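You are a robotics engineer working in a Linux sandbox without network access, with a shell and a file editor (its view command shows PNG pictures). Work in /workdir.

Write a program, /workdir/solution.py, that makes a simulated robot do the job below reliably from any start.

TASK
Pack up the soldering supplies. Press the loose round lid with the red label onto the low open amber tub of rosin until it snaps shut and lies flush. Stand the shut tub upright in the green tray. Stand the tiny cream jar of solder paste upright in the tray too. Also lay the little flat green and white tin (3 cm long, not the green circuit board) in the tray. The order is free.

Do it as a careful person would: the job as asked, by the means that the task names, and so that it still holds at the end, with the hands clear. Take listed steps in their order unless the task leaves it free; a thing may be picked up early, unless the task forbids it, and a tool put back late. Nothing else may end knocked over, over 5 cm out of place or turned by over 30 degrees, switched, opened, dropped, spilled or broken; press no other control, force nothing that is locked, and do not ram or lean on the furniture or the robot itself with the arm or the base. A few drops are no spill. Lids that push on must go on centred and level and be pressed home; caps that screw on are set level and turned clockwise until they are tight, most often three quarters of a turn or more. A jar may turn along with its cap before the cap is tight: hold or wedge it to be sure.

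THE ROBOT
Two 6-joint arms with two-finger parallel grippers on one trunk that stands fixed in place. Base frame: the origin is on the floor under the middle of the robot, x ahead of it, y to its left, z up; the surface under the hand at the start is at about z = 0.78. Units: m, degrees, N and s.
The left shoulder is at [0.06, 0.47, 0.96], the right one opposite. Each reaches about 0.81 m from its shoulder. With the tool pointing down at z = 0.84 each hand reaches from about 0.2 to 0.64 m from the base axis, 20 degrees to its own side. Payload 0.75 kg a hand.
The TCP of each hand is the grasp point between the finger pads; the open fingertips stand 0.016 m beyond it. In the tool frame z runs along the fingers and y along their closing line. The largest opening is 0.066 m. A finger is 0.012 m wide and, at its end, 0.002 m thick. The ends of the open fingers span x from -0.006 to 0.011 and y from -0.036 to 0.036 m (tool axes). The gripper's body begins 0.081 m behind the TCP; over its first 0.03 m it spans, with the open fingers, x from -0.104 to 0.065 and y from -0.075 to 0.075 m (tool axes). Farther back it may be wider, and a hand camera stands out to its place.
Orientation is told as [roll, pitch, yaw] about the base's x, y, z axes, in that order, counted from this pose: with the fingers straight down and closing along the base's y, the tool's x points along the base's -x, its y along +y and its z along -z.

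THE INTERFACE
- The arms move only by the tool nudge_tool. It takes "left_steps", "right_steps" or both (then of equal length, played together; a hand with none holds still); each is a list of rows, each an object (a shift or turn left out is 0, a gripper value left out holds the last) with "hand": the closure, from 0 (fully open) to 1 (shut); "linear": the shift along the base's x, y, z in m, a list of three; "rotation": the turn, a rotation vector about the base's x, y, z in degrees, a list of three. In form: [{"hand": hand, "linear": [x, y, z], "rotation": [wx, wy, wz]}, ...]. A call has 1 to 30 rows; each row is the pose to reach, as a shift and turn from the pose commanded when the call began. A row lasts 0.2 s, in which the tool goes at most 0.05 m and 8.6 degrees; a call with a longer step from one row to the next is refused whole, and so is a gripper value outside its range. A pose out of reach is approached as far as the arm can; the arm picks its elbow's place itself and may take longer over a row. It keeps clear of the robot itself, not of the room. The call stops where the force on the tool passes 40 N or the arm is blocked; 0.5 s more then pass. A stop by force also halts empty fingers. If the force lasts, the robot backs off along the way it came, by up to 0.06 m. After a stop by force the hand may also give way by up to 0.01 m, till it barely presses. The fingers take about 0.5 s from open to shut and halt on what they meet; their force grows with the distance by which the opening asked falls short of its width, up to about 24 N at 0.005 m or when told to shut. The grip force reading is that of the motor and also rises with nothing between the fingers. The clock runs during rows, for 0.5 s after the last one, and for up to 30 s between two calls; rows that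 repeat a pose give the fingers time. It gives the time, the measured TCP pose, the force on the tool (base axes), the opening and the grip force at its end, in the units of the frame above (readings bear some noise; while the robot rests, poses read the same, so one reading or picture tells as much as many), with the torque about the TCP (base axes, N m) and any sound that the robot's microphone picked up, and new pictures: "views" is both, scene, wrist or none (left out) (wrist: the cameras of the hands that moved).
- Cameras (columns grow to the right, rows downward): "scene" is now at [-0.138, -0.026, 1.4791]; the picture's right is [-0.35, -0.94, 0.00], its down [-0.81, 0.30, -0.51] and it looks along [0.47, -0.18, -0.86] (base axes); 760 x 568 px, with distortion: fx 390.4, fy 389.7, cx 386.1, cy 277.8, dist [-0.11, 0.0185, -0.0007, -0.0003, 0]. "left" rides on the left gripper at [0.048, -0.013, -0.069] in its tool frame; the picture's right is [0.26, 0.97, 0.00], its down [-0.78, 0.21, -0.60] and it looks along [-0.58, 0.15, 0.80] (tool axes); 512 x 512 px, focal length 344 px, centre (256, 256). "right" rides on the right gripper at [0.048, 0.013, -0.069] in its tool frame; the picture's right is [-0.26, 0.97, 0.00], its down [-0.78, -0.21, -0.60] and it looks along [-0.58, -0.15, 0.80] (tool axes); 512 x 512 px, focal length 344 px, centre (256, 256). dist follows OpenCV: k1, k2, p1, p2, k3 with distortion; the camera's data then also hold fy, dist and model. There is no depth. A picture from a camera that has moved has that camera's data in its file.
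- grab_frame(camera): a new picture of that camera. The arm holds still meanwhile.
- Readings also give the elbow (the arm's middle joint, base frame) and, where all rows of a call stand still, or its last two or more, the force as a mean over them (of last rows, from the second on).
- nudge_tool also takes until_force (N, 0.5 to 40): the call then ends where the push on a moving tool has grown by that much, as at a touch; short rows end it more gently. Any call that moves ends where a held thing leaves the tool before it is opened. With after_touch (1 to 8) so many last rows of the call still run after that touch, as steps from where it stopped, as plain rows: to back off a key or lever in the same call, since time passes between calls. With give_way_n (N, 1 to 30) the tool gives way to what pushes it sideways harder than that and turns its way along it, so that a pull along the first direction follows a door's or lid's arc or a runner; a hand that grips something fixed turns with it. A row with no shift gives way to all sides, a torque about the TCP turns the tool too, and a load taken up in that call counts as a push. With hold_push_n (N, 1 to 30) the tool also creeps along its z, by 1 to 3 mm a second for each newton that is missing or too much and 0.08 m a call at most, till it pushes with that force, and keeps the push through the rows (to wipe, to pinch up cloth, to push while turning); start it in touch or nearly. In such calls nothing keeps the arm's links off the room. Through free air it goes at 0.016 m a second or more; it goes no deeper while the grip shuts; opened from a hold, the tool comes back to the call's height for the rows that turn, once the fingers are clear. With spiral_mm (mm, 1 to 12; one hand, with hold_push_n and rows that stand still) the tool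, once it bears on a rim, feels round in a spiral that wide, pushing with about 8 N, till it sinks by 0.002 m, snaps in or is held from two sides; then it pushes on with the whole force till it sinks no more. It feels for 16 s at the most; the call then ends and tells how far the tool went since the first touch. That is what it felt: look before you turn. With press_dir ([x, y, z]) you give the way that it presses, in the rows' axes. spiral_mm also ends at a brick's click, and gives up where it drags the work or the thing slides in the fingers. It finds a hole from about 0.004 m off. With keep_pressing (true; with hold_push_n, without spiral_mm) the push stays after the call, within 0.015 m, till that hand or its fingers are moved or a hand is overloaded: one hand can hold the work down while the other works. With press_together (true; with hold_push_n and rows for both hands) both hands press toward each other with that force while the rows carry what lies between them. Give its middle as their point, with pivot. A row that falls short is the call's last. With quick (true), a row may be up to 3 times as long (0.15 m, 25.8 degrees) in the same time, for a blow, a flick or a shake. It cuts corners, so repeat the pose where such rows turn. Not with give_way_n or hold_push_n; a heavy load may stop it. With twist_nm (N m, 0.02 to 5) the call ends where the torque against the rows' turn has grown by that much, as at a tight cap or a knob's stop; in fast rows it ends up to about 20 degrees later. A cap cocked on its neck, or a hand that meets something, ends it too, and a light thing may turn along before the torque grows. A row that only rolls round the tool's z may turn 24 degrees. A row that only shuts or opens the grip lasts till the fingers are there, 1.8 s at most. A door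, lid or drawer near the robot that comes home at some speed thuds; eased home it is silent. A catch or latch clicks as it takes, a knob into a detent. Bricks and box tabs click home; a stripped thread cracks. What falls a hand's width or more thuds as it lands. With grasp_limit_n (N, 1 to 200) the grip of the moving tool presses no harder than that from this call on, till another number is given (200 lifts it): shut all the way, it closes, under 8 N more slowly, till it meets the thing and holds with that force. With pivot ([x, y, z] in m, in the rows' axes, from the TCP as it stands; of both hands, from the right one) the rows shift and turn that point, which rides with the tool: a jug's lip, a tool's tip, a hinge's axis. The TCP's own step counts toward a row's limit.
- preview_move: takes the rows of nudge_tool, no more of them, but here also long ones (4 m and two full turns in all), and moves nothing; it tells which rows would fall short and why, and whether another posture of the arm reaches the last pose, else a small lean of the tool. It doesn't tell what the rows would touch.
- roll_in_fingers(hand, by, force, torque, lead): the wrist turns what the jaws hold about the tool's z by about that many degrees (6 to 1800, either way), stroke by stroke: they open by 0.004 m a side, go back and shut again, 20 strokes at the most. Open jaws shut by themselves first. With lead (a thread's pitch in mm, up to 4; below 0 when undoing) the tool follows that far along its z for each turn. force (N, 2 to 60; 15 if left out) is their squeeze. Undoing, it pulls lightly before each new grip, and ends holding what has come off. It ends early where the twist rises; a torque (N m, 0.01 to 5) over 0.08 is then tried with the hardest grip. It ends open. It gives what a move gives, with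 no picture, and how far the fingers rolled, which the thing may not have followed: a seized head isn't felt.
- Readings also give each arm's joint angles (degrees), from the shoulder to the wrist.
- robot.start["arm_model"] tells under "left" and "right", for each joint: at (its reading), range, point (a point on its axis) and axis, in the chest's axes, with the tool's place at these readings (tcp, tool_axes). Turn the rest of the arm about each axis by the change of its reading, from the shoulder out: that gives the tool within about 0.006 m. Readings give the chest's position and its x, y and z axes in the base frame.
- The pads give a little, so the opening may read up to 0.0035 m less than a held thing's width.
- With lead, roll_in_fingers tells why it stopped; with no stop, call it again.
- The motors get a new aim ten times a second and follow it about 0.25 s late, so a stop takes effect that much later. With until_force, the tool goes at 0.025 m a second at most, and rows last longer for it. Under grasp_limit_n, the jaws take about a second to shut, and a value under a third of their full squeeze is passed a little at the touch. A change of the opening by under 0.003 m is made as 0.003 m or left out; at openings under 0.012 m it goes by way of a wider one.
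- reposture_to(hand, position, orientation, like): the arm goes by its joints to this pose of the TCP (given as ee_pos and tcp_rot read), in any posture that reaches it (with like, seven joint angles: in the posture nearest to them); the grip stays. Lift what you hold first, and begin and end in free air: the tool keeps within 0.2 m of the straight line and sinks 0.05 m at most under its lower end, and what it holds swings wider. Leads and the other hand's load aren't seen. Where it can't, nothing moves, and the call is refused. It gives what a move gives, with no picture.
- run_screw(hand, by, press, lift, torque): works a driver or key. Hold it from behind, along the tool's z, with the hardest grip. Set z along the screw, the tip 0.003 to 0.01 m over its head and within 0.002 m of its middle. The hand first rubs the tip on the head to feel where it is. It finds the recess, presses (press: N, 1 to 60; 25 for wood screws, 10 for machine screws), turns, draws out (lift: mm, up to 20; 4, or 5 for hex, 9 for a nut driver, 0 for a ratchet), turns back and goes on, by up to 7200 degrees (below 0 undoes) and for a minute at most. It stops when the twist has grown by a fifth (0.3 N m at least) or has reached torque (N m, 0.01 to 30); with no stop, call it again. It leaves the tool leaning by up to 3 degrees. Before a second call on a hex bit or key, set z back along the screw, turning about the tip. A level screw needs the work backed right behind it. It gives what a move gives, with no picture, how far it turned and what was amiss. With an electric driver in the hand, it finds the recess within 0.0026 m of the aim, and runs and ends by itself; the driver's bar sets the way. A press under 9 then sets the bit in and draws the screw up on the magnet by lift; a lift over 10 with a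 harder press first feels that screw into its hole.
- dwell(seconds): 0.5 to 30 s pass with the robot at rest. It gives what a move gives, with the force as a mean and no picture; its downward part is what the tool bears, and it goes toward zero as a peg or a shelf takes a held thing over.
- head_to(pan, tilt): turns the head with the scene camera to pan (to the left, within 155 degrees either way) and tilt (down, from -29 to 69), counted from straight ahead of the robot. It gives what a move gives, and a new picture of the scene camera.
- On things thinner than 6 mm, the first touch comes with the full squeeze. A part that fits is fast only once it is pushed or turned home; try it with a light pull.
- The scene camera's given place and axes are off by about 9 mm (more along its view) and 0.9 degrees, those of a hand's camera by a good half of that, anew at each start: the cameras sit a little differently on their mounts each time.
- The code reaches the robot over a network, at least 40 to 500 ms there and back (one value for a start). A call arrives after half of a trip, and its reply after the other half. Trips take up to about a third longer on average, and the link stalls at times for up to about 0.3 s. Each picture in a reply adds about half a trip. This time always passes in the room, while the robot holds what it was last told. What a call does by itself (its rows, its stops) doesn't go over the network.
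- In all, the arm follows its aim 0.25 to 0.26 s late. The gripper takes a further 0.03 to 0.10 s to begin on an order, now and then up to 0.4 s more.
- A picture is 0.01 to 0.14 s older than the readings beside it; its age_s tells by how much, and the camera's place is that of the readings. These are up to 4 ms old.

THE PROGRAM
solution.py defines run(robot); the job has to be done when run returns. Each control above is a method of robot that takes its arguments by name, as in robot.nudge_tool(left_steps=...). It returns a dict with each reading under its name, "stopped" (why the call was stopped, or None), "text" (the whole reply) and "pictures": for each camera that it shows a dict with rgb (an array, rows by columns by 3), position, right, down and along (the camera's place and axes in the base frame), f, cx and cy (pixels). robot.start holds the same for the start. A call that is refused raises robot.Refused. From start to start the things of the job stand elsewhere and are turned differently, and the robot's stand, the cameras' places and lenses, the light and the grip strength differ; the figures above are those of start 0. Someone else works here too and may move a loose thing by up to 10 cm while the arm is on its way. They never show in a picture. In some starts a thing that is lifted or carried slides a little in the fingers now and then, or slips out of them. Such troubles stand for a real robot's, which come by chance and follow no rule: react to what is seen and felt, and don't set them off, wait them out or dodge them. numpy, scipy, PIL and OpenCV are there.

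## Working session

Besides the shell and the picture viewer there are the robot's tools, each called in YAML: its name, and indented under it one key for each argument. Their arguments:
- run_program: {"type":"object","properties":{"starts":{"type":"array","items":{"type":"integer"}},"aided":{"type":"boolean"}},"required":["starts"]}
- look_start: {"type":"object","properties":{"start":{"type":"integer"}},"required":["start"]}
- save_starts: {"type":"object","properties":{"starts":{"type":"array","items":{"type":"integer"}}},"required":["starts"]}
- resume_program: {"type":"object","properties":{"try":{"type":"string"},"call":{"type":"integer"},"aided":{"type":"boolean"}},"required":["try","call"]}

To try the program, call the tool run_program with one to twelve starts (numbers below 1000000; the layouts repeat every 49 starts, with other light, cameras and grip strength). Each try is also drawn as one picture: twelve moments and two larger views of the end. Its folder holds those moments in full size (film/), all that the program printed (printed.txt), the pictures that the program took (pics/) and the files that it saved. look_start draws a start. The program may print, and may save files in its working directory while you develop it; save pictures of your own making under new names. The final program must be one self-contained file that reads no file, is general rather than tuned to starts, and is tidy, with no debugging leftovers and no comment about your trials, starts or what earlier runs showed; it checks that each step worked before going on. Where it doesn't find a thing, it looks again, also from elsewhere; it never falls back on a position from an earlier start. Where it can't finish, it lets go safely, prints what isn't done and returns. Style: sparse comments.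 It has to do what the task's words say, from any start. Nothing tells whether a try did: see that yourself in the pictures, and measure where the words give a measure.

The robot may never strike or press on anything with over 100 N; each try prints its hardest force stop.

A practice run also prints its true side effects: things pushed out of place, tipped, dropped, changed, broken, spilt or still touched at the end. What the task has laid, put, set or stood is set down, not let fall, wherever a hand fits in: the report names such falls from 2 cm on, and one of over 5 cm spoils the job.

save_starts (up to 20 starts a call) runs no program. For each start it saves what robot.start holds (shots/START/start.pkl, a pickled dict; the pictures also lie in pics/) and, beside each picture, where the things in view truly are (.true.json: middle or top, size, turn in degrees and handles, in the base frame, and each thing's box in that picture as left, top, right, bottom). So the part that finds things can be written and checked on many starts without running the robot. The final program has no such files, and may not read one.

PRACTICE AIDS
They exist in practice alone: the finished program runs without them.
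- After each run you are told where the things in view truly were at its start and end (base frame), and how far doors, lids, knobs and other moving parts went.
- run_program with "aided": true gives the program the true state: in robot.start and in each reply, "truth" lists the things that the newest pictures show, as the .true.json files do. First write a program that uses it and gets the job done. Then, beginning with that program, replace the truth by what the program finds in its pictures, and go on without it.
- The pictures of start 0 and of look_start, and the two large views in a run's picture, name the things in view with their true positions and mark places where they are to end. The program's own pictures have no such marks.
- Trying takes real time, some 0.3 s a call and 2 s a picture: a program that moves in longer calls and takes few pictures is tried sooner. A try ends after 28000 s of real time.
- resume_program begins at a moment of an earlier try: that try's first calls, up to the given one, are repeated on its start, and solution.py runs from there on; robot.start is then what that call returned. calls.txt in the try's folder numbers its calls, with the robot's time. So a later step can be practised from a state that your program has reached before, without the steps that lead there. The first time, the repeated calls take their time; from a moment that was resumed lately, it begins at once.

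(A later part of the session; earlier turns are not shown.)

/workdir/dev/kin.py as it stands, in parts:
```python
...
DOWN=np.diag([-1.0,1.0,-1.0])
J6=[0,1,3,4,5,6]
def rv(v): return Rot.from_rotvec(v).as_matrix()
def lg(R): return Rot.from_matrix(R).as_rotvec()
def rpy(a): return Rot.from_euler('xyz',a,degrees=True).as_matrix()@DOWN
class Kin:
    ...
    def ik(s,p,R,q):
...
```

```bash
cd /workdir; cat > dev/fric.py <<'E'
import pickle,sys,numpy as np
from kin import *
np.set_printoptions(precision=2,suppress=True,linewidth=200,sign=' ')
st,log=pickle.load(open(sys.argv[1],'rb'))
K={s:Kin(st,s) for s in ('left','right')}
prev={s:K[s].q0 for s in K}
rows={s:[] for s in K}
for i,e in enumerate(log):
    s=e['side'];k=K[s];r=e['r']
    qr=np.radians(np.array(r[s+'_joint angles'])[J6])
    qc,er=k.ik(*e['cmd'],qr)
    qm,er2=k.ik(np.array(r[s+'_ee_pos']),rpy(r[s+'_tcp_rot']),qr)
    rows[s].append(np.r_[np.degrees(qm-prev[s]),np.degrees(qc-qm),np.degrees(qm-qr)])
    if i<14 and len(sys.argv)>2: print(s[0],'dq',np.degrees(qm-prev[s]),'e',np.degrees(qc-qm),'F',r[s+'_ft_force'], list(e['g']) if i==1 else '')
    prev[s]=qm
for s in K:
    a=np.array(rows[s]); print(s,'fk mismatch',a[:,12:].std(0))
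    for j in range(6):
        p=a[a[:,j]>1,6+j]; n=a[a[:,j]<-1,6+j]
        print(j,'pos',len(p),np.percentile(p,[10,50,90]),'neg',len(n),np.percentile(n,[10,50,90]))
E
cd dev; python3 fric.py ../runs/004_start0/log.pkl 1;python3 fric.py ../runs/004_start2/log.pkl
```

```text
r dq [-46.13 -17.11  25.41   0.59  -7.92 -45.94] e [ 0.17 -0.97  0.56 -0.57 -0.55  0.1 ] F [13.6, 0.5, 6.5] 
l dq [ -7.51  25.92  -7.19   1.1  -18.91 -60.59] e [ 0.39  0.84 -1.27 -1.12 -0.07  0.17] F [-14.3, 18.2, -0.9] ['stopped', 'text', 'taken', 'truth', 'pictures']
l dq [-0.01  0.15 -4.61 -0.03  6.16 -0.19] e [ 0.4  -0.88 -1.5  -1.09  0.17  0.35] F [-4.6, 7.0, -7.4] 
l dq [ 0.01  0.08  3.62 -0.08 -5.8  -0.08] e [ 0.39  0.61 -0.29 -1.02 -0.43  0.44] F [2.5, -4.6, 5.2] 
l dq [ 0.51 -1.76  7.78  0.02 -3.52  0.35] e [ 0.58 -1.95 -0.12 -1.04 -0.54  0.79] F [15.7, -21.5, -2.5] 
l dq [-0.43  1.46 -6.56 -0.02  2.91 -0.17] e [ 0.31  0.92 -1.5  -1.02  0.18  0.27] F [-14.7, 18.7, 0.0] 
l dq [-0.11  0.06 -5.05  0.08  6.4  -0.11] e [ 0.42 -0.71 -1.29 -1.1   0.19  0.37] F [-7.3, 8.3, -5.8] 
l dq [-0.01  0.09  4.27 -0.08 -5.96 -0.  ] e [ 0.43  0.77 -0.72 -1.02 -0.26  0.38] F [3.6, -4.5, 5.1] 
l dq [ -1.04  10.76 -19.85   0.07   9.41  -0.88] e [ 0.45  0.74 -1.19 -1.09 -0.07  0.24] F [-18.8, 23.8, -1.1] 
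l dq [ 0.92 -7.66 18.6   0.01 -8.85  0.55] e [ 0.55 -2.33  0.54 -1.1  -0.82  0.7 ] F [17.6, -22.2, -1.4] 
l dq [  7.39  -3.17   4.4   -2.73 -10.88  16.68] e [ 0.59 -1.49 -0.77 -1.37 -0.28  1.25] F [10.6, -19.3, -2.9] 
l dq [-13.09 -12.93  15.73   2.78   5.84 -16.38] e [ 0.47 -1.51  0.08 -1.14 -0.18  0.4 ] F [14.2, -14.8, -3.6] 
l dq [ -2.82 -10.03  13.94 -10.51 -26.81  24.56] e [ 0.38 -1.2  -0.29 -2.08 -0.27  2.13] F [14.4, -14.9, -0.9] 
l dq [ 14.2    2.36  -7.81  10.81   2.16 -25.28] e [ 0.57  0.67 -0.71 -1.43 -0.37  1.13] F [-9.3, 15.8, -2.8] 
left fk mismatch [ 0.04  0.04  0.06  0.05  0.06  0.05]
0 pos 25 [ 0.34  0.62  0.74] neg 27 [ 0.18  0.31  0.61]
1 pos 28 [ 0.19  0.82  1.31] neg 26 [-2.14 -1.28 -0.83]
2 pos 43 [-0.37  0.29  0.61] neg 39 [-1.73 -0.77 -0.32]
3 pos 15 [-1.41 -1.11 -0.91] neg 14 [-1.6  -1.07 -0.59]
4 pos 40 [-0.7  -0.23  0.44] neg 37 [-1.43 -0.82  0.02]
5 pos 26 [ 0.57  1.11  1.86] neg 27 [ 0.12  0.6   1.25]
right fk mismatch [ 0.03  0.05  0.07  0.06  0.06  0.07]
0 pos 30 [ 0.36  0.54  0.66] neg 28 [ 0.    0.19  0.44]
1 pos 24 [ 0.6   0.87  1.08] neg 28 [-1.87 -1.38 -1.  ]
2 pos 41 [-0.48  0.07  0.56] neg 38 [-1.76 -1.1  -0.61]
3 pos 15 [-1.62 -1.28 -0.91] neg 15 [-2.04 -1.04 -0.53]
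4 pos 34 [-0.28  0.16  0.72] neg 38 [-0.78 -0.56 -0.03]
5 pos 28 [ 0.61  0.9   1.99] neg 31 [ 0.18  0.73  1.36]
left fk mismatch [ 0.03  0.04  0.06  0.04  0.06  0.05]
0 pos 24 [ 0.42  0.61  0.77] neg 26 [ 0.03  0.27  0.48]
1 pos 28 [ 0.38  0.83  1.29] neg 26 [-2.11 -1.44 -1.06]
2 pos 43 [-0.33  0.31  0.77] neg 37 [-1.72 -0.88 -0.47]
3 pos 15 [-1.24 -0.95 -0.75] neg 14 [-1.73 -1.22 -0.77]
4 pos 40 [-0.46 -0.05  0.53] neg 36 [-1.39 -0.81 -0.03]
5 pos 26 [ 0.62  1.14  1.55] neg 27 [ 0.03  0.64  1.01]
right fk mismatch [ 0.03  0.04  0.06  0.05  0.06  0.06]
0 pos 30 [ 0.32  0.53  0.73] neg 28 [ 0.01  0.2   0.37]
1 pos 27 [ 0.67  0.99  1.34] neg 32 [-1.43 -0.99 -0.7 ]
2 pos 41 [-0.82 -0.07  0.35] neg 39 [-2.03 -1.13 -0.79]
3 pos 15 [-1.53 -1.17 -1.  ] neg 16 [-1.87 -1.04 -0.53]
4 pos 34 [-0.07  0.39  0.93] neg 38 [-0.88 -0.49  0.03]
5 pos 28 [ 0.52  1.02  2.01] neg 30 [ 0.09  0.6   1.54]
```

```bash
cd /workdir/dev; cat > fric2.py <<'E'
import pickle,sys,numpy as np
from kin import *
from scipy.optimize import least_squares
np.set_printoptions(precision=2,suppress=True,linewidth=200,sign=' ')
st,log=pickle.load(open(sys.argv[1],'rb'))
for s in ('left','right'):
    k=Kin(st,s); L=[e for e in log if e['side']==s]
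    qm=[]
    for e in L:
        r=e['r'];qr=np.radians(np.array(r[s+'_joint angles'])[J6])
        qm.append(k.ik(np.array(r[s+'_ee_pos']),rpy(r[s+'_tcp_rot']),qr)[0])
    qm=np.array(qm); dq=np.diff(np.vstack([k.q0,qm]),axis=0)
    fk=[k.fk(q,True) for q in qm]
    def E(x):
        o=[]
        for e,(p,R,J) in zip(L,fk):
            pc,Rc=e['cmd']
            o.append(np.linalg.solve(J,np.r_[pc+x[:3]/1000-p,lg(Rc@rv(np.radians(x[3:6]))@R.T)]))
        return np.degrees(o)
    ok=np.abs(np.degrees(dq))>1.5
    def res(x):
        return ((E(x)-x[6:12]*np.sign(dq)-x[12:18])*ok).ravel()
    x=least_squares(lambda x:np.r_[res(x),x[12:]*0.01],np.zeros(18),loss='soft_l1',f_scale=0.3).x
    print(s,'dp',x[:3],'dR',x[3:6],'band',x[6:12],'off',x[12:])
    print('  init cmd rpy',Rot.from_matrix(rpy(st[s+'_tcp_rot'])@rv(np.radians(x[3:6]))@DOWN).as_euler('xyz',degrees=True), st[s+'_tcp_rot'])
    r=res(x).reshape(-1,6); print('  rms',np.sqrt((r**2).sum(0)/ok.sum(0)))
    if len(sys.argv)>2 and s=='left':
        for i in range(1,22): print('dq',np.degrees(dq[i]),'e',E(x)[i],L[i]['r'][s+'_ft_force'])
E
python3 fric2.py ../runs/004_start0/log.pkl 1;python3 fric2.py ../runs/004_start2/log.pkl
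```

```text
left dp [-0.74 -0.08  9.33] dR [ 1.19 -0.41 -0.72] band [ 0.15  1.22  0.62  0.16  0.33  0.3 ] off [ 0.05 -1.13 -0.78  0.14  0.36  0.67]
  init cmd rpy [-0.59 -0.11  0.52] [0.6, 0.3, -0.2]
  rms [ 0.12  0.39  0.41  0.17  0.26  0.2 ]
dq [-0.01  0.15 -4.61 -0.03  6.16 -0.19] e [ 0.03 -1.79 -1.65  0.12  0.83  0.61] [-4.6, 7.0, -7.4]
dq [ 0.01  0.08  3.62 -0.08 -5.8  -0.08] e [ 0.02 -0.32 -0.38  0.2   0.18  0.56] [2.5, -4.6, 5.2]
dq [ 0.51 -1.76  7.78  0.02 -3.52  0.35] e [ 0.19 -3.07  0.07  0.21 -0.01  0.81] [15.7, -21.5, -2.5]
dq [-0.43  1.46 -6.56 -0.02  2.91 -0.17] e [-0.06 -0.03 -1.55  0.2   0.78  0.38] [-14.7, 18.7, 0.0]
dq [-0.11  0.06 -5.05  0.08  6.4  -0.11] e [ 0.05 -1.58 -1.5   0.11  0.87  0.63] [-7.3, 8.3, -5.8]
dq [-0.01  0.09  4.27 -0.08 -5.96 -0.  ] e [ 0.06 -0.16 -0.8   0.2   0.35  0.5 ] [3.6, -4.5, 5.1]
dq [ -1.04  10.76 -19.85   0.07   9.41  -0.88] e [ 0.1  -0.15 -1.25  0.12  0.49  0.58] [-18.8, 23.8, -1.1]
dq [ 0.92 -7.66 18.6   0.01 -8.85  0.55] e [ 0.17 -3.45  0.79  0.15 -0.36  0.81] [17.6, -22.2, -1.4]
dq [  7.39  -3.17   4.4   -2.73 -10.88  16.68] e [ 0.26 -2.82 -0.15 -0.16 -0.33  1.18] [10.6, -19.3, -2.9]
dq [-13.09 -12.93  15.73   2.78   5.84 -16.38] e [ 0.04 -2.48 -0.13  0.1   0.6   0.38] [14.2, -14.8, -3.6]
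dq [ -2.82 -10.03  13.94 -10.51 -26.81  24.56] e [-0.01 -2.41 -0.22 -0.43 -0.12  1.23] [14.4, -14.9, -0.9]
dq [ 14.2    2.36  -7.81  10.81   2.16 -25.28] e [ 0.14 -0.1  -1.21  0.37  0.51  0.3 ] [-9.3, 15.8, -2.8]
dq [-0.18 -3.11  0.89 -7.87 20.8  44.12] e [-0.18 -2.46 -0.45  0.13  0.4   0.94] [5.1, -8.0, -5.3]
dq [ -5.28  -0.57  11.67   7.53 -13.79 -43.67] e [-0.27 -1.47 -0.28  0.44  0.04  0.09] [6.0, -8.8, 0.1]
dq [-0.17 -1.8  -3.42 -0.02  6.42 -0.25] e [-0.11 -2.29 -1.07  0.37  0.45  0.52] [0.4, -1.2, -8.6]
dq [-0.05  0.43  2.84  0.08 -5.87 -0.09] e [-0.05 -0.06  0.26  0.37 -0.5   0.44] [1.1, -0.9, 5.9]
dq [-2.95  1.29 -0.96  0.6   0.14 -3.33] e [-0.22  0.12 -1.05  0.42  0.25  0.36] [-11.3, 12.3, -1.4]
dq [ 2.73  0.12  1.12 -0.45 -0.21  3.03] e [ 0.17 -1.5   0.13  0.25 -0.44  0.72] [7.8, -10.8, 1.3]
dq [ 0.06 -1.67 -3.15 -0.09  6.02  0.12] e [ 0.1  -2.47 -0.92  0.24  0.37  0.79] [1.0, -0.4, -9.6]
dq [-0.03  0.12  3.12  0.1  -5.94 -0.08] e [ 0.13  0.07  0.13  0.22 -0.52  0.7 ] [0.8, -1.3, 6.5]
dq [ -9.56  -0.26   3.91   1.92  -1.17 -10.58] e [-0.22 -2.19  0.03  0.45 -0.22  0.27] [13.2, -12.3, -2.6]
right dp [-1.39 -0.37  4.77] dR [-0.82 -0.59  0.22] band [ 0.18  1.11  0.58  0.2   0.32  0.29] off [ 0.11 -1.16 -0.11 -0.11 -0.29  0.38]
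  init cmd rpy [ 0.32 -0.29 -0.12] [-0.5, 0.3, 0.1]
  rms [ 0.12  0.29  0.35  0.2   0.3   0.17]
left dp [-3.08  0.26  7.96] dR [ 1.04 -0.15 -4.67] band [ 0.23  1.24  0.66  0.22  0.36  0.31] off [ 0.27 -1.41 -0.27  0.05  0.27  4.85]
  init cmd rpy [-0.43  0.04  4.57] [0.6, 0.2, -0.1]
  rms [ 0.18  0.38  0.4   0.19  0.25  0.22]
right dp [-3.85 -0.7   6.37] dR [-0.91 -0.51  3.59] band [ 0.22  0.98  0.54  0.17  0.38  0.33] off [ 0.27 -1.26 -0.06  0.06  0.01  3.84]
  init cmd rpy [ 0.5  -0.01 -3.49] [-0.4, 0.5, 0.1]
  rms [ 0.18  0.29  0.3   0.19  0.25  0.23]
```

```bash
cd /workdir/dev; cat > sfm.py <<'E'
import pickle,sys,numpy as np,cv2,time
from kin import *
from scipy.optimize import least_squares
from scipy.sparse import lil_matrix
np.set_printoptions(precision=2,suppress=True,linewidth=200,sign=' ')
Z=0.78
def camR(p): return Rot.from_matrix(np.array([p['right'],p['down'],p['along']]).T).as_matrix()
def Kmat(p): return np.array([[p['f'],0,p['cx']-0.5],[0,p['f'],p['cy']-0.5],[0,0,1]])
sift=cv2.SIFT_create(1500,contrastThreshold=0.008)
def feats(p,res=0.0006):
    R=camR(p);c=np.array(p['position']);K=Kmat(p)
    a=R@np.array([0,-0.2,1]); ctr=c+a*(Z-c[2])/a[2]
    n=640; A=np.array([[res,0,ctr[0]-n/2*res],[0,res,ctr[1]-n/2*res],[0,0,1]])
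    H=K@R.T@np.array([[1,0,-c[0]],[0,1,-c[1]],[0,0,Z-c[2]]])@A
    rgb=p['rgb']; g=cv2.cvtColor(rgb,cv2.COLOR_RGB2GRAY)
    f=cv2.GaussianBlur(rgb.astype(np.float32),(0,0),2)
    wood=((f[...,0]-f[...,2])/(f.sum(2)+1)>0.025)&((f[...,0]-f[...,2])/(f.sum(2)+1)<0.2)&(g>35)
    wood=cv2.morphologyEx(wood.astype(np.uint8),cv2.MORPH_CLOSE,np.ones((5,5)))
    wood=cv2.erode(wood,np.ones((13,13)),borderValue=0)
    o=cv2.warpPerspective(g,H,(n,n),flags=cv2.INTER_LINEAR|cv2.WARP_INVERSE_MAP,borderMode=cv2.BORDER_REPLICATE)
    m=cv2.warpPerspective(wood,H,(n,n),flags=cv2.INTER_NEAREST|cv2.WARP_INVERSE_MAP)
    kp,d=sift.detectAndCompute(o,m)
    uv=np.array([k.pt for k in kp]); h=np.c_[uv,np.ones(len(uv))]
    px=h@H.T; ray=(px/px[:,2:])@np.linalg.inv(K).T
    return ray,d,(h@A.T)[:,:2],o*m
def bp(R,c,ray):
    w=ray@R.T; return c[:2]+w[:,:2]*((Z-c[2])/w[:,2:])
if __name__=='__main__':
    st,log=pickle.load(open(sys.argv[1],'rb'))
    L=[e for e in log if 'g' in e]
    P=[e['g']['pictures'][e['side']] for e in L]
    t=time.time();F=[feats(p) for p in P];print('feat',time.time()-t,[len(f[0]) for f in F][:10])
    bf=cv2.BFMatcher(); pairs=[]
    rng=np.random.default_rng(0)
    for i in range(len(P)):
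        for j in rng.permutation(len(P))[:12]:
            if j==i: continue
            m=[a for a,b in bf.knnMatch(F[i][1],F[j][1],k=2) if a.distance<0.8*b.distance]
            if len(m)<15: continue
            a=np.array([x.queryIdx for x in m]);b=np.array([x.trainIdx for x in m])
            H,inl=cv2.findHomography(F[i][2][a],F[j][2][b],cv2.RANSAC,0.0008)
            if H is None or inl.sum()<25: continue
            k=np.flatnonzero(inl.ravel()); k=rng.permutation(k)[:60]
            pairs.append((i,j,F[i][0][a[k]],F[j][0][b[k]],inl.sum()))
    print(len(pairs),np.percentile([p[4] for p in pairs],[10,50,90]))
    R0=np.array([camR(p) for p in P]);C0=np.array([p['position'] for p in P]);N=len(P)
    I=np.concatenate([[p[0]]*len(p[2]) for p in pairs]);Jx=np.concatenate([[p[1]]*len(p[2]) for p in pairs])
    RA=np.vstack([p[2] for p in pairs]);RB=np.vstack([p[3] for p in pairs])
    def poses(x):
        x=x.reshape(N,6); return Rot.from_rotvec(x[:,:3]).as_matrix()@R0,C0+x[:,3:]
    def res(x):
        R,C=poses(x)
        w=np.einsum('nij,nj->ni',R[I],RA); X=C[I]+w*((Z-C[I,2])/w[:,2])[:,None]
        v=np.einsum('nji,nj->ni',R[Jx],X-C[Jx])
        return np.r_[((v[:,:2]/v[:,2:]-RB[:,:2])*344).ravel(),x.reshape(N,6)[:,3:].ravel()/0.03]
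    S=lil_matrix((2*len(I)+3*N,6*N),dtype=bool)
    for k in range(6):
        for d in range(2):
            S[2*np.arange(len(I))+d,6*I+k]=1;S[2*np.arange(len(I))+d,6*Jx+k]=1
    for k in range(3): S[2*len(I)+3*np.arange(N)+k,6*np.arange(N)+3+k]=1
    from scipy.optimize._numdiff import approx_derivative,group_columns
    S=S.tocsr(); grp=group_columns(S); x=np.zeros(6*N)
    for it in range(12):
        r=res(x); Jm=approx_derivative(res,x,method='2-point',abs_step=1e-7,sparsity=(S,grp))
        w=1/(1+(r/(3 if it<4 else 0.6))**2) if it>1 else np.ones(len(r)); w[2*len(I):]=1
        Jw=Jm.multiply(w[:,None]).tocsr()
        x=x-np.linalg.solve((Jw.T@Jm).toarray()+1e-3*np.eye(6*N),Jw.T@r)
    r=res(x)[:2*len(I)]; print('res px median',np.median(np.abs(r)))
    R,C=poses(x)
    pickle.dump((R,C,np.bincount(np.r_[I,Jx],minlength=N)),open(sys.argv[1].replace('log','sfm'),'wb'))
    cv2.imwrite('m.png',np.hstack([F[i][3] for i in (0,7)]))
E
time python3 sfm.py ../runs/004_start0/log.pkl; cat > sfm2.py <<'E'
from sfm import *
st,log=pickle.load(open(sys.argv[1],'rb'))
R,C,n=pickle.load(open(sys.argv[1].replace('log','sfm'),'rb'))
L=[e for e in log if 'g' in e]
for i in list(range(14))+list(range(60,68)):
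    e=L[i];s=e['side'];p=e['g']['pictures'][s];r=e['r']
    Rt=rpy(r[s+'_tcp_rot'])
    print(s[0],n[i],'q',np.array(r[s+'_joint angles'])[J6].round(0),'dR(base)',np.degrees(lg(R[i]@camR(p).T)),'dR(tool)',np.degrees(Rt.T@lg(R[i]@camR(p).T)),'dC',(C[i]-p['position'])*1000)
E
python3 sfm2.py ../runs/004_start0/log.pkl
```

```text
feat 33.79175329208374 [1015, 1038, 1015, 1028, 1013, 986, 968, 781, 997, 991]
1345 [  63.   174.   306.6]
res px median 0.11239569090118617
l 1320 q [53. 43. 59.  1. 79. -0.] dR(base) [ 2.56 -2.42 -3.03] dR(tool) [-3.5   0.65  2.99] dC [-0.53  0.81 -4.12]
l 1680 q [53. 43. 58.  1. 79. -0.] dR(base) [ 2.56 -2.45 -3.02] dR(tool) [-3.5   0.64  3.  ] dC [-0.43  0.61 -3.94]
l 960 q [53. 43. 59.  1. 78. -0.] dR(base) [ 2.55 -2.42 -3.07] dR(tool) [-3.49  0.65  3.04] dC [-0.52  0.7  -4.19]
l 1500 q [53. 43. 58.  1. 79. -0.] dR(base) [ 2.59 -2.42 -3.03] dR(tool) [-3.5   0.67  3.01] dC [-0.39  0.93 -4.02]
l 1260 q [53. 46. 57.  1. 79. -1.] dR(base) [ 2.5  -2.37 -3.17] dR(tool) [-3.53  0.65  3.  ] dC [-0.17  0.78 -4.41]
l 1440 q [60. 43. 61. -2. 68. 16.] dR(base) [ 2.49 -2.72 -3.15] dR(tool) [-3.26 -0.15  3.59] dC [ 0.18  1.42 -4.06]
l 1244 q [47. 30. 77.  1. 74. -0.] dR(base) [ 2.71 -2.13 -3.35] dR(tool) [-3.5   0.61  3.24] dC [ 0.14  2.07 -3.82]
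l 823 q [ 44.  20.  91. -10.  48.  24.] dR(base) [ 3.48 -2.07 -3.13] dR(tool) [-2.51 -0.36  4.45] dC [ 1.54  3.77 -1.37]
l 1560 q [59. 23. 83.  1. 50. -1.] dR(base) [ 2.59 -3.21 -2.82] dR(tool) [-2.54  0.62  4.26] dC [-0.45 -0.9  -1.22]
l 1241 q [58. 20. 84. -6. 70. 43.] dR(base) [ 2.7  -2.43 -3.02] dR(tool) [-2.82 -1.56  3.46] dC [ 1.44  5.02 -3.59]
l 1500 q [53. 19. 96.  1. 57. -1.] dR(base) [ 2.57 -2.49 -3.54] dR(tool) [-2.96  0.63  4.03] dC [ 0.18  1.33 -2.99]
l 1607 q [53. 18. 95.  1. 57. -1.] dR(base) [ 2.64 -2.53 -3.51] dR(tool) [-2.94  0.67  4.08] dC [ 0.14  1.26 -2.67]
l 1320 q [53. 19. 96.  1. 57. -2.] dR(base) [ 2.59 -2.5  -3.61] dR(tool) [-2.97  0.65  4.09] dC [ 0.72  1.64 -2.97]
l 1920 q [53. 17. 95.  1. 57. -1.] dR(base) [ 2.65 -2.53 -3.52] dR(tool) [-2.94  0.68  4.09] dC [ 0.4   1.26 -2.84]
r 1399 q [60. 18. 86.  1. 76. -0.] dR(base) [-2.27 -0.7   2.78] dR(tool) [ 1.76  1.64 -2.75] dC [ 1.07 -2.33  1.86]
r 1350 q [60. 18. 85.  1. 77. -0.] dR(base) [-2.26 -0.76  2.75] dR(tool) [ 1.78  1.6  -2.74] dC [ 0.87 -2.23  1.7 ]
r 1101 q [59. 18. 86.  1. 76. -1.] dR(base) [-2.27 -0.74  2.8 ] dR(tool) [ 1.78  1.64 -2.77] dC [ 0.96 -2.16  1.52]
r 1232 q [59. 18. 84.  1. 77. -1.] dR(base) [-2.3  -0.74  2.75] dR(tool) [ 1.78  1.66 -2.73] dC [ 1.1  -2.1   1.95]
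r 1154 q [59. 21. 85.  1. 77. -1.] dR(base) [-2.23 -0.66  2.81] dR(tool) [ 1.78  1.64 -2.73] dC [ 1.22 -1.97  1.78]
r 1344 q [ 44.  15.  93.   1.  75. -38.] dR(base) [-2.34  0.05  2.92] dR(tool) [ 0.36  2.45 -2.81] dC [ 2.35  0.53  2.3 ]
r 1295 q [64. 41. 63.  1. 77. -1.] dR(base) [-2.22 -0.88  2.79] dR(tool) [ 1.76  1.66 -2.76] dC [ 0.02 -1.2   1.28]
r 1204 q [ 47.  23.  98.  14.  39. -28.] dR(base) [-2.35 -0.46  3.63] dR(tool) [-0.12  2.06 -3.83] dC [-0.08 -0.13 -0.74]
real	1m25.678s
user	1m52.662s
sys	0m12.397s
```

```bash
cd /workdir/dev; python3 sfm.py ../runs/004_start2/log.pkl; cat > sfm3.py <<'E'
from sfm import *
st,log=pickle.load(open(sys.argv[1],'rb'))
R,C,n=pickle.load(open(sys.argv[1].replace('log','sfm'),'rb'))
K={s:Kin(st,s) for s in ('left','right')}
prev={s:K[s].q0 for s in K}; sg={s:np.zeros(6) for s in K}
D=[]
for e in log:
    s=e['side'];r=e['r'];qr=np.radians(np.array(r[s+'_joint angles'])[J6])
    q=K[s].ik(np.array(r[s+'_ee_pos']),rpy(r[s+'_tcp_rot']),qr)[0]
    sg[s]=np.clip(sg[s]+np.degrees(q-prev[s])/0.3,-1,1); prev[s]=q
    if 'g' in e:
        p=e['g']['pictures'][s]; D.append((s,q,sg[s].copy(),camR(p),np.array(p['position'])))
def fit(use):
    def res(x):
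        o=[]
        G=rv([0,0,x[0]]); 
        for i,(s,q,g,Rr,Cr) in enumerate(D):
            y=x[4:28] if s=='left' else x[28:52]
            p,Rt,J=K[s].fk(q,True)
            tau=-(J[:3].T@np.array([0,0,1.0]))
            dq=y[:6]+y[12:18]*tau*use[1]+y[18:24]*g*use[2]
            p2,R2=K[s].fk(q+dq)
            Rm=Rt.T@Rr; Cm=Rt.T@(Cr-p)
            Rp=R2@rv(y[6:9])@Rm; Cp=p2+R2@(Cm+y[9:12])
            Ct=np.array([0.35,0,Z])+(1+x[3])*G@(C[i]-[0.35,0,Z])+[x[1],x[2],0]
            o.append(np.r_[np.degrees(lg(G@R[i]@Rp.T))*2,(Ct-Cp)*1000])
        pr=np.r_[[1e-3]*4,([1/0.04]*6+[1/0.01]*3+[1/0.004]*3+[1/0.1]*6+[1/0.02]*6)*2]
        return np.r_[np.ravel(o),x*pr*0.5]
    x=least_squares(res,np.zeros(52),x_scale=0.01,max_nfev=8).x
    r=res(x)[:-52].reshape(-1,6); r[:,:3]/=2
    print(use,'rms deg/mm',r.std(0),'gauge',np.degrees(x[0]),x[1:3]*1000,x[3]*100)
    for y in (x[4:28],x[28:52]): print('  dq',np.degrees(y[:6]),'cam',np.degrees(y[6:9]),y[9:12]*1000,'\n    sag',np.degrees(y[12:18]),'lash',np.degrees(y[18:24]))
fit((1,0,0));fit((1,1,1))
E
python3 sfm3.py ../runs/004_start0/log.pkl;python3 sfm3.py ../runs/004_start2/log.pkl
```

```text
feat 31.849010467529297 [1132, 1185, 1183, 1159, 1219, 1149, 1097, 903, 1040, 1104]
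1302 [  54.1  135.   330.9]
res px median 0.13961545958091137
(1, 0, 0) rms deg/mm [ 0.04  0.04  0.04  0.22  0.15  0.22] gauge -0.4612889585118191 [ 2.38 -5.38] -0.36370936111848795
  dq [ 1.22  0.14 -0.05 -3.04  0.34 -1.58] cam [-0.54  0.17  0.1 ] [-6.57  1.19  3.43] 
    sag [ 0. -0. -0. -0. -0. -0.] lash [ 0.  0. -0.  0.  0. -0.]
  dq [ 0.56  0.12 -0.09 -1.97  1.6  -1.31] cam [-0.08 -0.06 -0.02] [ 0.74 -3.45  0.02] 
    sag [ 0.  0.  0.  0.  0.  0.] lash [ 0.  0.  0.  0.  0.  0.]
(1, 1, 1) rms deg/mm [ 0.04  0.04  0.03  0.2   0.14  0.18] gauge -0.46512854960218686 [ 2.59 -5.37] -0.4588561619482529
  dq [ 1.21  0.25 -0.29 -3.06  0.3  -1.58] cam [-0.53  0.2   0.11] [-6.55  1.24  3.38] 
    sag [-0.   -0.12  0.66 -0.32 -0.49 -0.  ] lash [-0.01 -0.02 -0.02  0.01 -0.01 -0.02]
  dq [ 0.56  0.29 -0.24 -1.98  1.62 -1.29] cam [-0.09 -0.09 -0.03] [ 0.64 -3.5  -0.03] 
    sag [-0.   -0.23  0.36  0.31 -0.41  0.  ] lash [-0.02 -0.02 -0.01 -0.02 -0.01 -0.02]
(1, 0, 0) rms deg/mm [ 0.03  0.03  0.01  0.15  0.12  0.15] gauge 0.41557195032828464 [ 4.49 -0.78] -0.9097712579862989
  dq [ 0.79 -0.1   0.16 -1.72 -1.43 -2.16] cam [-0.34  0.64  0.17] [-2.95  0.67  1.29] 
    sag [-0. -0. -0.  0. -0. -0.] lash [-0.  0. -0. -0.  0. -0.]
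  dq [-0.58 -0.12  0.06  0.97  0.03  3.08] cam [-0.04  0.19  0.28] [-4.73 -4.66  2.84] 
    sag [ 0.  0.  0.  0.  0.  0.] lash [ 0.  0.  0.  0.  0.  0.]
(1, 1, 1) rms deg/mm [ 0.03  0.03  0.01  0.15  0.12  0.15] gauge 0.41679936025747943 [ 4.49 -0.75] -0.9080534903553001
  dq [ 0.79 -0.08  0.22 -1.72 -1.39 -2.16] cam [-0.33  0.6   0.17] [-3.01  0.66  1.33] 
    sag [ 0.   -0.04 -0.21  1.08  0.24  0.  ] lash [-0.    0.01 -0.    0.    0.   -0.  ]
  dq [-0.58 -0.17  0.06  0.97  0.01  3.09] cam [-0.03  0.22  0.28] [-4.75 -4.65  2.87] 
    sag [-0.    0.09  0.04 -0.09 -0.08  0.  ] lash [-0. -0.  0.  0.  0. -0.]
```

```bash
cd /workdir/dev; cat > fric3.py <<'E'
import pickle,sys,numpy as np
from kin import *
from scipy.optimize import least_squares
np.set_printoptions(precision=2,suppress=True,linewidth=200,sign=' ')
st,log=pickle.load(open(sys.argv[1],'rb'))
for s in ('left','right'):
    k=Kin(st,s); L=[e for e in log if e['side']==s]
    qm=[]
    for e in L:
        r=e['r'];qr=np.radians(np.array(r[s+'_joint angles'])[J6])
        qm.append(k.ik(np.array(r[s+'_ee_pos']),rpy(r[s+'_tcp_rot']),qr)[0])
    qm=np.array(qm); dq=np.diff(np.vstack([k.q0,qm]),axis=0)
    fk=[k.fk(q,True) for q in qm]
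    tau=np.array([f[2].T@np.r_[e['r'][s+'_ft_force'],e['r'][s+'_torque']] for e,f in zip(L,fk)])
    def E(x):
        o=[]
        for e,(p,R,J) in zip(L,fk):
            pc,Rc=e['cmd']
            o.append(np.linalg.solve(J,np.r_[pc+x[:3]/1000-p,lg(Rc@rv(np.radians(x[3:6]))@R.T)]))
        return np.degrees(o)
    def res(x): return (E(x)+tau*x[6:12]).ravel()
    x=least_squares(res,np.zeros(12),loss='soft_l1',f_scale=0.3).x
    print(s,'dp',x[:3],'dR',x[3:6],'deg/Nm',x[6:12])
    print('  init cmd rpy',Rot.from_matrix(rpy(st[s+'_tcp_rot'])@rv(np.radians(x[3:6]))@DOWN).as_euler('xyz',degrees=True), st[s+'_tcp_rot'])
    r=res(x).reshape(-1,6); print('  rms',r.std(0),'mean',r.mean(0))
    for j in range(6): print('   tau',j,np.percentile(tau[dq[:,j]>0.03,j],[10,50,90]),np.percentile(tau[dq[:,j]<-0.03,j],[10,50,90]))
    if len(sys.argv)>2 and s=='left':
        for i in range(1,14): print('dq',np.degrees(dq[i]),'e',E(x)[i],'tau',tau[i])
E
python3 fric3.py ../runs/004_start0/log.pkl 1;python3 fric3.py ../runs/004_start2/log.pkl
```

```text
left dp [-0.93  1.9   3.14] dR [ 0.99  0.2  -0.07] deg/Nm [ 0.11  0.06  0.12 -0.06 -0.07  1.91]
  init cmd rpy [-0.39  0.5  -0.13] [0.6, 0.3, -0.2]
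  rms [ 0.18  1.17  0.48  0.18  0.36  0.28] mean [-0.03 -0.6  -0.08  0.01 -0.05  0.  ]
   tau 0 [-0.52 -0.13  0.45] [-0.11  0.14  0.44]
   tau 1 [ 0.66  1.84  3.28] [-1.13  0.02  1.99]
   tau 2 [-6.22 -4.72 -1.96] [ 2.92  5.55  6.62]
   tau 3 [-0.18 -0.04  0.07] [-0.33  0.11  0.25]
   tau 4 [-2.07  2.99  5.29] [-4.95 -2.58  1.65]
   tau 5 [-0.05  0.01  0.05] [-0.02  0.01  0.03]
dq [-0.01  0.15 -4.61 -0.03  6.16 -0.19] e [ 0.   -1.44 -1.09 -0.11  0.54 -0.06] tau [-0.32  4.15  3.79 -0.05  1.26  0.06]
dq [ 0.01  0.08  3.62 -0.08 -5.8  -0.08] e [-0.01  0.11  0.04 -0.02 -0.04 -0.1 ] tau [ 0.38 -2.95 -2.57  0.28 -0.74  0.02]
dq [ 0.51 -1.76  7.78  0.02 -3.52  0.35] e [ 0.16 -2.55  0.35 -0.01 -0.2   0.18] tau [ 0.05 -1.18 -6.71  0.09 -5.06 -0.07]
dq [-0.43  1.46 -6.56 -0.02  2.91 -0.17] e [-0.09  0.41 -1.16 -0.02  0.56 -0.27] tau [ 0.31  1.73  5.97  0.22  4.47  0.06]
dq [-0.11  0.06 -5.05  0.08  6.4  -0.11] e [ 0.02 -1.24 -0.92 -0.11  0.57 -0.05] tau [ 0.45  3.49  4.01  0.24  1.87  0.04]
dq [-0.01  0.09  4.27 -0.08 -5.96 -0.  ] e [ 0.02  0.27 -0.39 -0.02  0.13 -0.16] tau [-0.15 -2.92 -2.68  0.06 -0.83  0.05]
dq [ -1.04  10.76 -19.85   0.07   9.41  -0.88] e [ 0.07  0.15 -0.64 -0.11  0.2  -0.11] tau [ 0.17  2.96  6.54  0.15  5.82  0.02]
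dq [ 0.92 -7.66 18.6   0.01 -8.85  0.55] e [ 0.15 -2.96  1.09 -0.09 -0.53  0.17] tau [-0.42 -1.94 -6.95 -0.06 -5.39 -0.04]
dq [  7.39  -3.17   4.4   -2.73 -10.88  16.68] e [ 0.2  -2.35  0.15 -0.2  -0.44  0.5 ] tau [ 0.31 -0.1  -4.74  0.12 -3.92  0.01]
dq [-13.09 -12.93  15.73   2.78   5.84 -16.38] e [-0.01 -1.99  0.27 -0.12  0.32 -0.28] tau [-0.24  0.11 -5.31 -0.13 -4.51 -0.01]
dq [ -2.82 -10.03  13.94 -10.51 -26.81  24.56] e [-0.17 -1.93  0.13 -0.4  -0.3   0.51] tau [ 0.75  0.09 -5.46  0.   -3.49  0.03]
dq [ 14.2    2.36  -7.81  10.81   2.16 -25.28] e [ 0.13  0.21 -0.66  0.11  0.26 -0.21] tau [-0.13  1.37  5.55 -0.12  3.24  0.  ]
dq [-0.18 -3.11  0.89 -7.87 20.8  44.12] e [-0.4  -2.13  0.2   0.39 -0.    0.08] tau [ 0.15  2.12 -1.2   0.13 -2.09  0.02]
right dp [-1.42 -1.64 -0.5 ] dR [-0.84  0.27  0.01] deg/Nm [ 0.19  0.19  0.12  0.4  -0.08 -1.01]
  init cmd rpy [ 0.34  0.57  0.09] [-0.5, 0.3, 0.1]
  rms [ 0.21  1.14  0.34  0.23  0.36  0.28] mean [-0.01 -0.39 -0.06 -0.02 -0.08 -0.  ]
   tau 0 [-0.61 -0.25  0.07] [-0.19  0.16  0.46]
   tau 1 [ 0.92  1.7   2.61] [-0.49  0.27  3.36]
   tau 2 [-5.67 -4.98 -2.38] [ 2.99  5.65  6.82]
   tau 3 [-0.15 -0.04  0.1 ] [-0.14 -0.    0.11]
   tau 4 [-3.01  1.94  4.94] [-3.87 -2.39  3.04]
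   tau 5 [-0.03  0.    0.06] [-0.07  0.01  0.06]
left dp [-1.17  1.83  1.93] dR [ 0.96  0.32 -0.06] deg/Nm [ 0.15 -0.02  0.12  0.05 -0.08  0.21]
  init cmd rpy [-0.36  0.52 -0.04] [0.6, 0.2, -0.1]
  rms [ 0.23  1.13  0.38  0.21  0.4   0.3 ] mean [ 0.   -0.6  -0.06 -0.02 -0.02 -0.  ]
   tau 0 [-0.49 -0.17  0.62] [-0.03  0.27  0.55]
   tau 1 [ 1.47  2.31  3.76] [-1.46 -0.23  1.77]
   tau 2 [-6.69 -5.18 -2.39] [ 3.56  6.12  7.32]
   tau 3 [-0.41 -0.02  0.1 ] [-0.22  0.08  0.31]
   tau 4 [-2.17  3.37  5.74] [-4.97 -2.93  2.5 ]
   tau 5 [-0.04  0.    0.06] [-0.05 -0.    0.05]
right dp [-2.08 -2.12 -0.01] dR [-0.87  0.22  0.02] deg/Nm [ 0.29  0.14  0.13 -0.07 -0.11  1.42]
  init cmd rpy [ 0.47  0.72  0.08] [-0.4, 0.5, 0.1]
  rms [ 0.22  0.99  0.36  0.25  0.36  0.31] mean [-0.   -0.38 -0.04  0.02 -0.05 -0.02]
   tau 0 [-0.61 -0.23  0.17] [-0.11  0.19  0.44]
   tau 1 [ 1.04  1.53  2.62] [-0.61  0.03  3.38]
   tau 2 [-5.05 -4.15 -2.37] [ 2.74  5.01  5.96]
   tau 3 [-0.27  0.01  0.07] [-0.26 -0.04  0.2 ]
   tau 4 [-2.54  1.48  3.94] [-3.29 -1.98  2.16]
   tau 5 [-0.07 -0.02  0.04] [-0.05  0.    0.05]
```

```bash
cd /workdir; cat > solution.py <<'E'
import numpy as np, pickle, time, os, sys
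sys.path.insert(0,'/workdir/dev')
from kin import *
np.set_printoptions(precision=2,suppress=True,linewidth=200,sign=' ')
def run(robot):
    st=robot.start
    log=[]
    cmd={s:(np.array(st[s+'_ee_pos']),rpy(st[s+'_tcp_rot'])) for s in ('left','right')}
    k=Kin(st,'left')
    def meas(r):
        s='left';qr=np.radians(np.array(r[s+'_joint angles'])[J6])
        return k.ik(np.array(r[s+'_ee_pos']),rpy(r[s+'_tcp_rot']),qr)[0]
    def go(side,p,R,hand=None,step=0.025,**kw):
        p0,R0=cmd[side]
        d=np.array(p)-p0; rot=np.degrees(lg(R@R0.T))
        n=int(min(30,max(1,np.ceil(np.linalg.norm(d)/step),np.ceil(np.linalg.norm(rot)/6))))
        rows=[dict(linear=list(d*(i+1)/n),rotation=list(rot*(i+1)/n)) for i in range(n)]
        if hand is not None: rows[-1]['hand']=hand
        r=robot.nudge_tool(**{side+'_steps':rows},**kw)
        cmd[side]=(np.array(p,float),R)
        if r['stopped']: print(r['text'])
        return r
    def pose(side,p,yaw,tilt):
        sh=np.array([0.06,0.47 if side=='left' else -0.47])
        a=np.arctan2(p[1]-sh[1],p[0]-sh[0])
        return rv([0,0,a+np.radians(yaw)])@rv([0,-np.radians(tilt),0])@DOWN
    go('right',[0.35,-0.45,1.05],DOWN)
    p=np.array([0.33,0.05,0.88]); R=pose('left',p,0,0)
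    r=go('left',p,R); q0=k.ik(p,R,meas(r))[0]
    def jog(d,tag,**kw):
        r=go('left',*k.fk(q0+np.radians(d)),**kw)
        q=np.degrees(meas(r)-q0); log.append((tag,np.array(d),q,r['left_ft_force'],r['clock']))
    for i in range(3):
        r=robot.dwell(seconds=2); log.append(('dwell',np.zeros(6),np.degrees(meas(r)-q0),r['left_ft_force'],r['clock']))
    for j,a in ((1,3),(2,2),(4,1.5),(0,0.8)):
        seq=list(np.linspace(0,a,3)[1:])+list(np.linspace(a,-a,13)[1:])+list(np.linspace(-a,a,13)[1:])
        for v in seq:
            d=np.zeros(6); d[j]=v; jog(d,j)
        for i in range(2):
            r=robot.dwell(seconds=3); log.append(('dwell',d,np.degrees(meas(r)-q0),r['left_ft_force'],r['clock']))
        jog(d,'same');jog(d,'hand',hand=1);jog(d,'hand',hand=0)
        d[j]-=a/6;jog(d,j)
        jog(np.zeros(6),'zero')
    pickle.dump(log,open('log.pkl','wb'))
E
cat > dev/show.py <<'E'
import pickle,sys,numpy as np
np.set_printoptions(precision=2,suppress=True,linewidth=200,sign=' ')
log=pickle.load(open(sys.argv[1],'rb'))
cur=None
for t,d,q,F,c in log:
    if isinstance(t,int):
        print(f"({d[t]:.2f}:{q[t]:.2f})",end=' ')
    else: print('\n',t,d,q,F,end=' ')
E
```

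```text
(no output)
```

run_program:
  starts: [0]

```text
start 0: the program ran to its end; ended at 141 s after 137 calls; force stops 0; side effects: none; picture: runs/005_start0/film.png
truly, at the start (base frame, m): rosin tub middle [0.368, 0.081, 0.791], turned 105.0 degrees; solder wick tin middle [0.335, -0.003, 0.783], turned -154.0 degrees; finished tray top [0.395, -0.15, 0.784], turned -56.0 degrees; solder paste jar middle [0.25, 0.01, 0.795], turned -90.0 degrees; lid middle [0.25, 0.01, 0.807], turned -90.0 degrees; lid middle [0.28, 0.15, 0.784], turned -90.0 degrees; tray for finished repairs middle [0.395, -0.15, 0.793], turned -56.0 degrees; soldering iron middle [0.515, 0.126, 0.811], turned 0.0 degrees; speaker board middle [0.475, 0.0, 0.781], turned -90.0 degrees; iron rest middle [0.515, 0.135, 0.8], turned -90.0 degrees; brass wool middle [0.625, 0.1, 0.794]; brass wool pot middle [0.625, 0.1, 0.795], turned -90.0 degrees
truly, at the end (base frame, m): rosin tub middle [0.368, 0.081, 0.791], turned 105.0 degrees; solder wick tin middle [0.335, -0.003, 0.783], turned -154.0 degrees; finished tray top [0.395, -0.15, 0.784], turned -56.0 degrees; solder paste jar middle [0.25, 0.01, 0.795], turned -90.0 degrees; lid middle [0.25, 0.01, 0.807], turned -90.0 degrees; lid middle [0.28, 0.15, 0.784], turned -90.0 degrees; speaker board middle [0.475, 0.0, 0.781], turned -90.0 degrees; soldering iron middle [0.515, 0.126, 0.811], turned 0.0 degrees; iron rest middle [0.515, 0.135, 0.8], turned -90.0 degrees; tray for finished repairs middle [0.395, -0.15, 0.793], turned -56.0 degrees; brass wool middle [0.625, 0.1, 0.794]; brass wool pot middle [0.625, 0.1, 0.795], turned -90.0 degrees; screw dish middle [0.645, 0.2, 0.787], turned -90.0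 degrees; new speaker middle [0.675, -0.015, 0.782], turned -90.0 degrees; spare battery middle [0.672, -0.075, 0.782], turned 94.0 degrees; iron cord middle [0.502, 0.398, 0.786]
```

```bash
cd /workdir; python3 dev/show.py runs/005_start0/log.pkl
```

```text
 dwell [ 0.  0.  0.  0.  0.  0.] [-0.39 -0.79  0.76  1.05  0.23 -0.56] [-7.5, 10.0, 2.2] 
 dwell [ 0.  0.  0.  0.  0.  0.] [-0.4  -0.7   0.63  1.05  0.28 -0.57] [-6.4, 8.3, 2.1] 
 dwell [ 0.  0.  0.  0.  0.  0.] [-0.41 -0.65  0.58  1.05  0.28 -0.58] [-4.6, 7.4, 2.0] (1.50:0.57) (3.00:1.88) (2.50:2.06) (2.00:2.04) (1.50:2.06) (1.00:2.06) (0.50:2.00) (0.00:1.82) (-0.50:1.18) (-1.00:0.60) (-1.50:0.03) (-2.00:-0.43) (-2.50:-1.01) (-3.00:-1.46) (-2.50:-1.38) (-2.00:-1.39) (-1.50:-1.36) (-1.00:-1.45) (-0.50:-1.44) (0.00:-1.06) (0.50:-0.71) (1.00:-0.17) (1.50:0.33) (2.00:0.81) (2.50:1.29) (3.00:2.02) 
 dwell [ 0.   2.5  0.   0.   0.   0. ] [-0.39  2.01  0.87  1.14  0.04 -0.7 ] [-3.3, 4.9, 1.9] 
 dwell [ 0.   2.5  0.   0.   0.   0. ] [-0.4   2.1   0.81  1.14  0.1  -0.7 ] [-3.1, 4.3, 3.1] 
 same [ 0.  3.  0.  0.  0.  0.] [-0.4   2.1   0.81  1.14  0.1  -0.7 ] [-3.6, 4.4, 2.0] 
 hand [ 0.  3.  0.  0.  0.  0.] [-0.4   2.11  0.82  1.14  0.07 -0.7 ] [-2.0, 2.3, 3.1] 
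 hand [ 0.  3.  0.  0.  0.  0.] [-0.4   2.12  0.83  1.14  0.06 -0.7 ] [-4.8, 7.1, 2.5] (2.50:2.13) 
 zero [ 0.  0.  0.  0.  0.  0.] [-0.4   1.84  0.58  1.03  0.59 -0.76] [0.1, 1.0, -8.8] (1.00:0.96) (2.00:2.27) (1.67:2.31) (1.33:2.01) (1.00:1.96) (0.67:1.27) (0.33:0.97) (0.00:0.89) (-0.33:0.75) (-0.67:0.26) (-1.00:0.19) (-1.33:-0.56) (-1.67:-1.00) (-2.00:-1.31) (-1.67:-1.33) (-1.33:-0.55) (-1.00:-0.15) (-0.67:-0.15) (-0.33:0.19) (0.00:0.48) (0.33:0.99) (0.67:1.10) (1.00:1.41) (1.33:1.52) (1.67:1.94) (2.00:2.27) 
 dwell [ 0.    0.    1.67  0.    0.    0.  ] [-0.41  0.84  2.42  1.13  0.15 -0.81] [7.9, -12.0, -2.1] 
 dwell [ 0.    0.    1.67  0.    0.    0.  ] [-0.41  0.69  2.65  1.13  0.07 -0.81] [6.0, -9.5, -2.0] 
 same [ 0.  0.  2.  0.  0.  0.] [-0.41  0.67  2.68  1.13  0.07 -0.81] [6.4, -10.0, -3.1] 
 hand [ 0.  0.  2.  0.  0.  0.] [-0.4   0.66  2.69  1.13  0.06 -0.8 ] [10.3, -15.0, -1.1] 
 hand [ 0.  0.  2.  0.  0.  0.] [-0.4   0.66  2.7   1.13  0.05 -0.9 ] [9.8, -14.6, -0.1] (1.67:2.81) 
 zero [ 0.  0.  0.  0.  0.  0.] [-0.39  0.63  1.21  1.25  0.17 -0.83] [-4.4, 5.4, -5.8] (0.75:1.00) (1.50:1.64) (1.25:1.70) (1.00:1.52) (0.75:1.58) (0.50:1.53) (0.25:0.90) (0.00:0.75) (-0.25:0.32) (-0.50:0.05) (-0.75:-0.28) (-1.00:-0.28) (-1.25:-0.72) (-1.50:-1.26) (-1.25:-1.21) (-1.00:-1.18) (-0.75:-1.07) (-0.50:-0.54) (-0.25:-0.30) (0.00:-0.28) (0.25:0.12) (0.50:0.94) (0.75:1.13) (1.00:1.14) (1.25:1.39) (1.50:1.36) 
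 dwell [ 0.    0.    0.    0.    1.25  0.  ] [-0.5   0.29  0.87  1.23  1.36 -1.  ] [7.0, -8.8, -0.8] 
 dwell [ 0.    0.    0.    0.    1.25  0.  ] [-0.49  0.24  0.96  1.23  1.31 -0.99] [5.1, -6.9, -0.7] 
 same [ 0.   0.   0.   0.   1.5  0. ] [-0.48  0.23  0.98  1.23  1.31 -0.99] [6.4, -7.6, -1.0] 
 hand [ 0.   0.   0.   0.   1.5  0. ] [-0.48  0.22  0.97  1.23  1.32 -0.99] [0.7, -0.9, -3.2] 
 hand [ 0.   0.   0.   0.   1.5  0. ] [-0.47  0.22  0.93  1.23  1.36 -0.98] [1.0, -0.9, -2.5] (1.25:1.37) 
 zero [ 0.  0.  0.  0.  0.  0.] [-0.43  0.27  0.35  1.03  1.1  -0.88] [-5.9, 9.5, -1.6] (0.40:-0.06) (0.80:0.18) (0.67:0.18) (0.53:0.18) (0.40:0.10) (0.27:-0.03) (0.13:-0.19) (0.00:-0.31) (-0.13:-0.45) (-0.27:-0.62) (-0.40:-0.83) (-0.53:-0.93) (-0.67:-1.02) (-0.80:-1.15) (-0.67:-1.17) (-0.53:-1.14) (-0.40:-0.93) (-0.27:-0.83) (-0.13:-0.79) (0.00:-0.67) (0.13:-0.61) (0.27:-0.43) (0.40:-0.25) (0.53:-0.14) (0.67:0.04) (0.80:0.20) 
 dwell [ 0.67  0.    0.    0.    0.    0.  ] [ 0.22  0.13  0.62  1.25  0.37 -0.92] [2.8, -4.2, 0.7] 
 dwell [ 0.67  0.    0.    0.    0.    0.  ] [ 0.23  0.13  0.61  1.25  0.37 -0.9 ] [2.4, -3.9, 0.3] 
 same [ 0.8  0.   0.   0.   0.   0. ] [ 0.24  0.12  0.63  1.25  0.36 -0.89] [2.1, -2.7, 0.1] 
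 hand [ 0.8  0.   0.   0.   0.   0. ] [ 0.24  0.12  0.63  1.25  0.36 -0.89] [2.9, -3.7, 1.1] 
 hand [ 0.8  0.   0.   0.   0.   0. ] [ 0.25  0.07  0.72  1.26  0.22 -0.89] [2.8, -4.2, 0.7] (0.67:0.29) 
 zero [ 0.  0.  0.  0.  0.  0.] [-0.36  0.08  0.73  1.15  0.1  -0.96] [6.8, -11.4, 0.9] 
```

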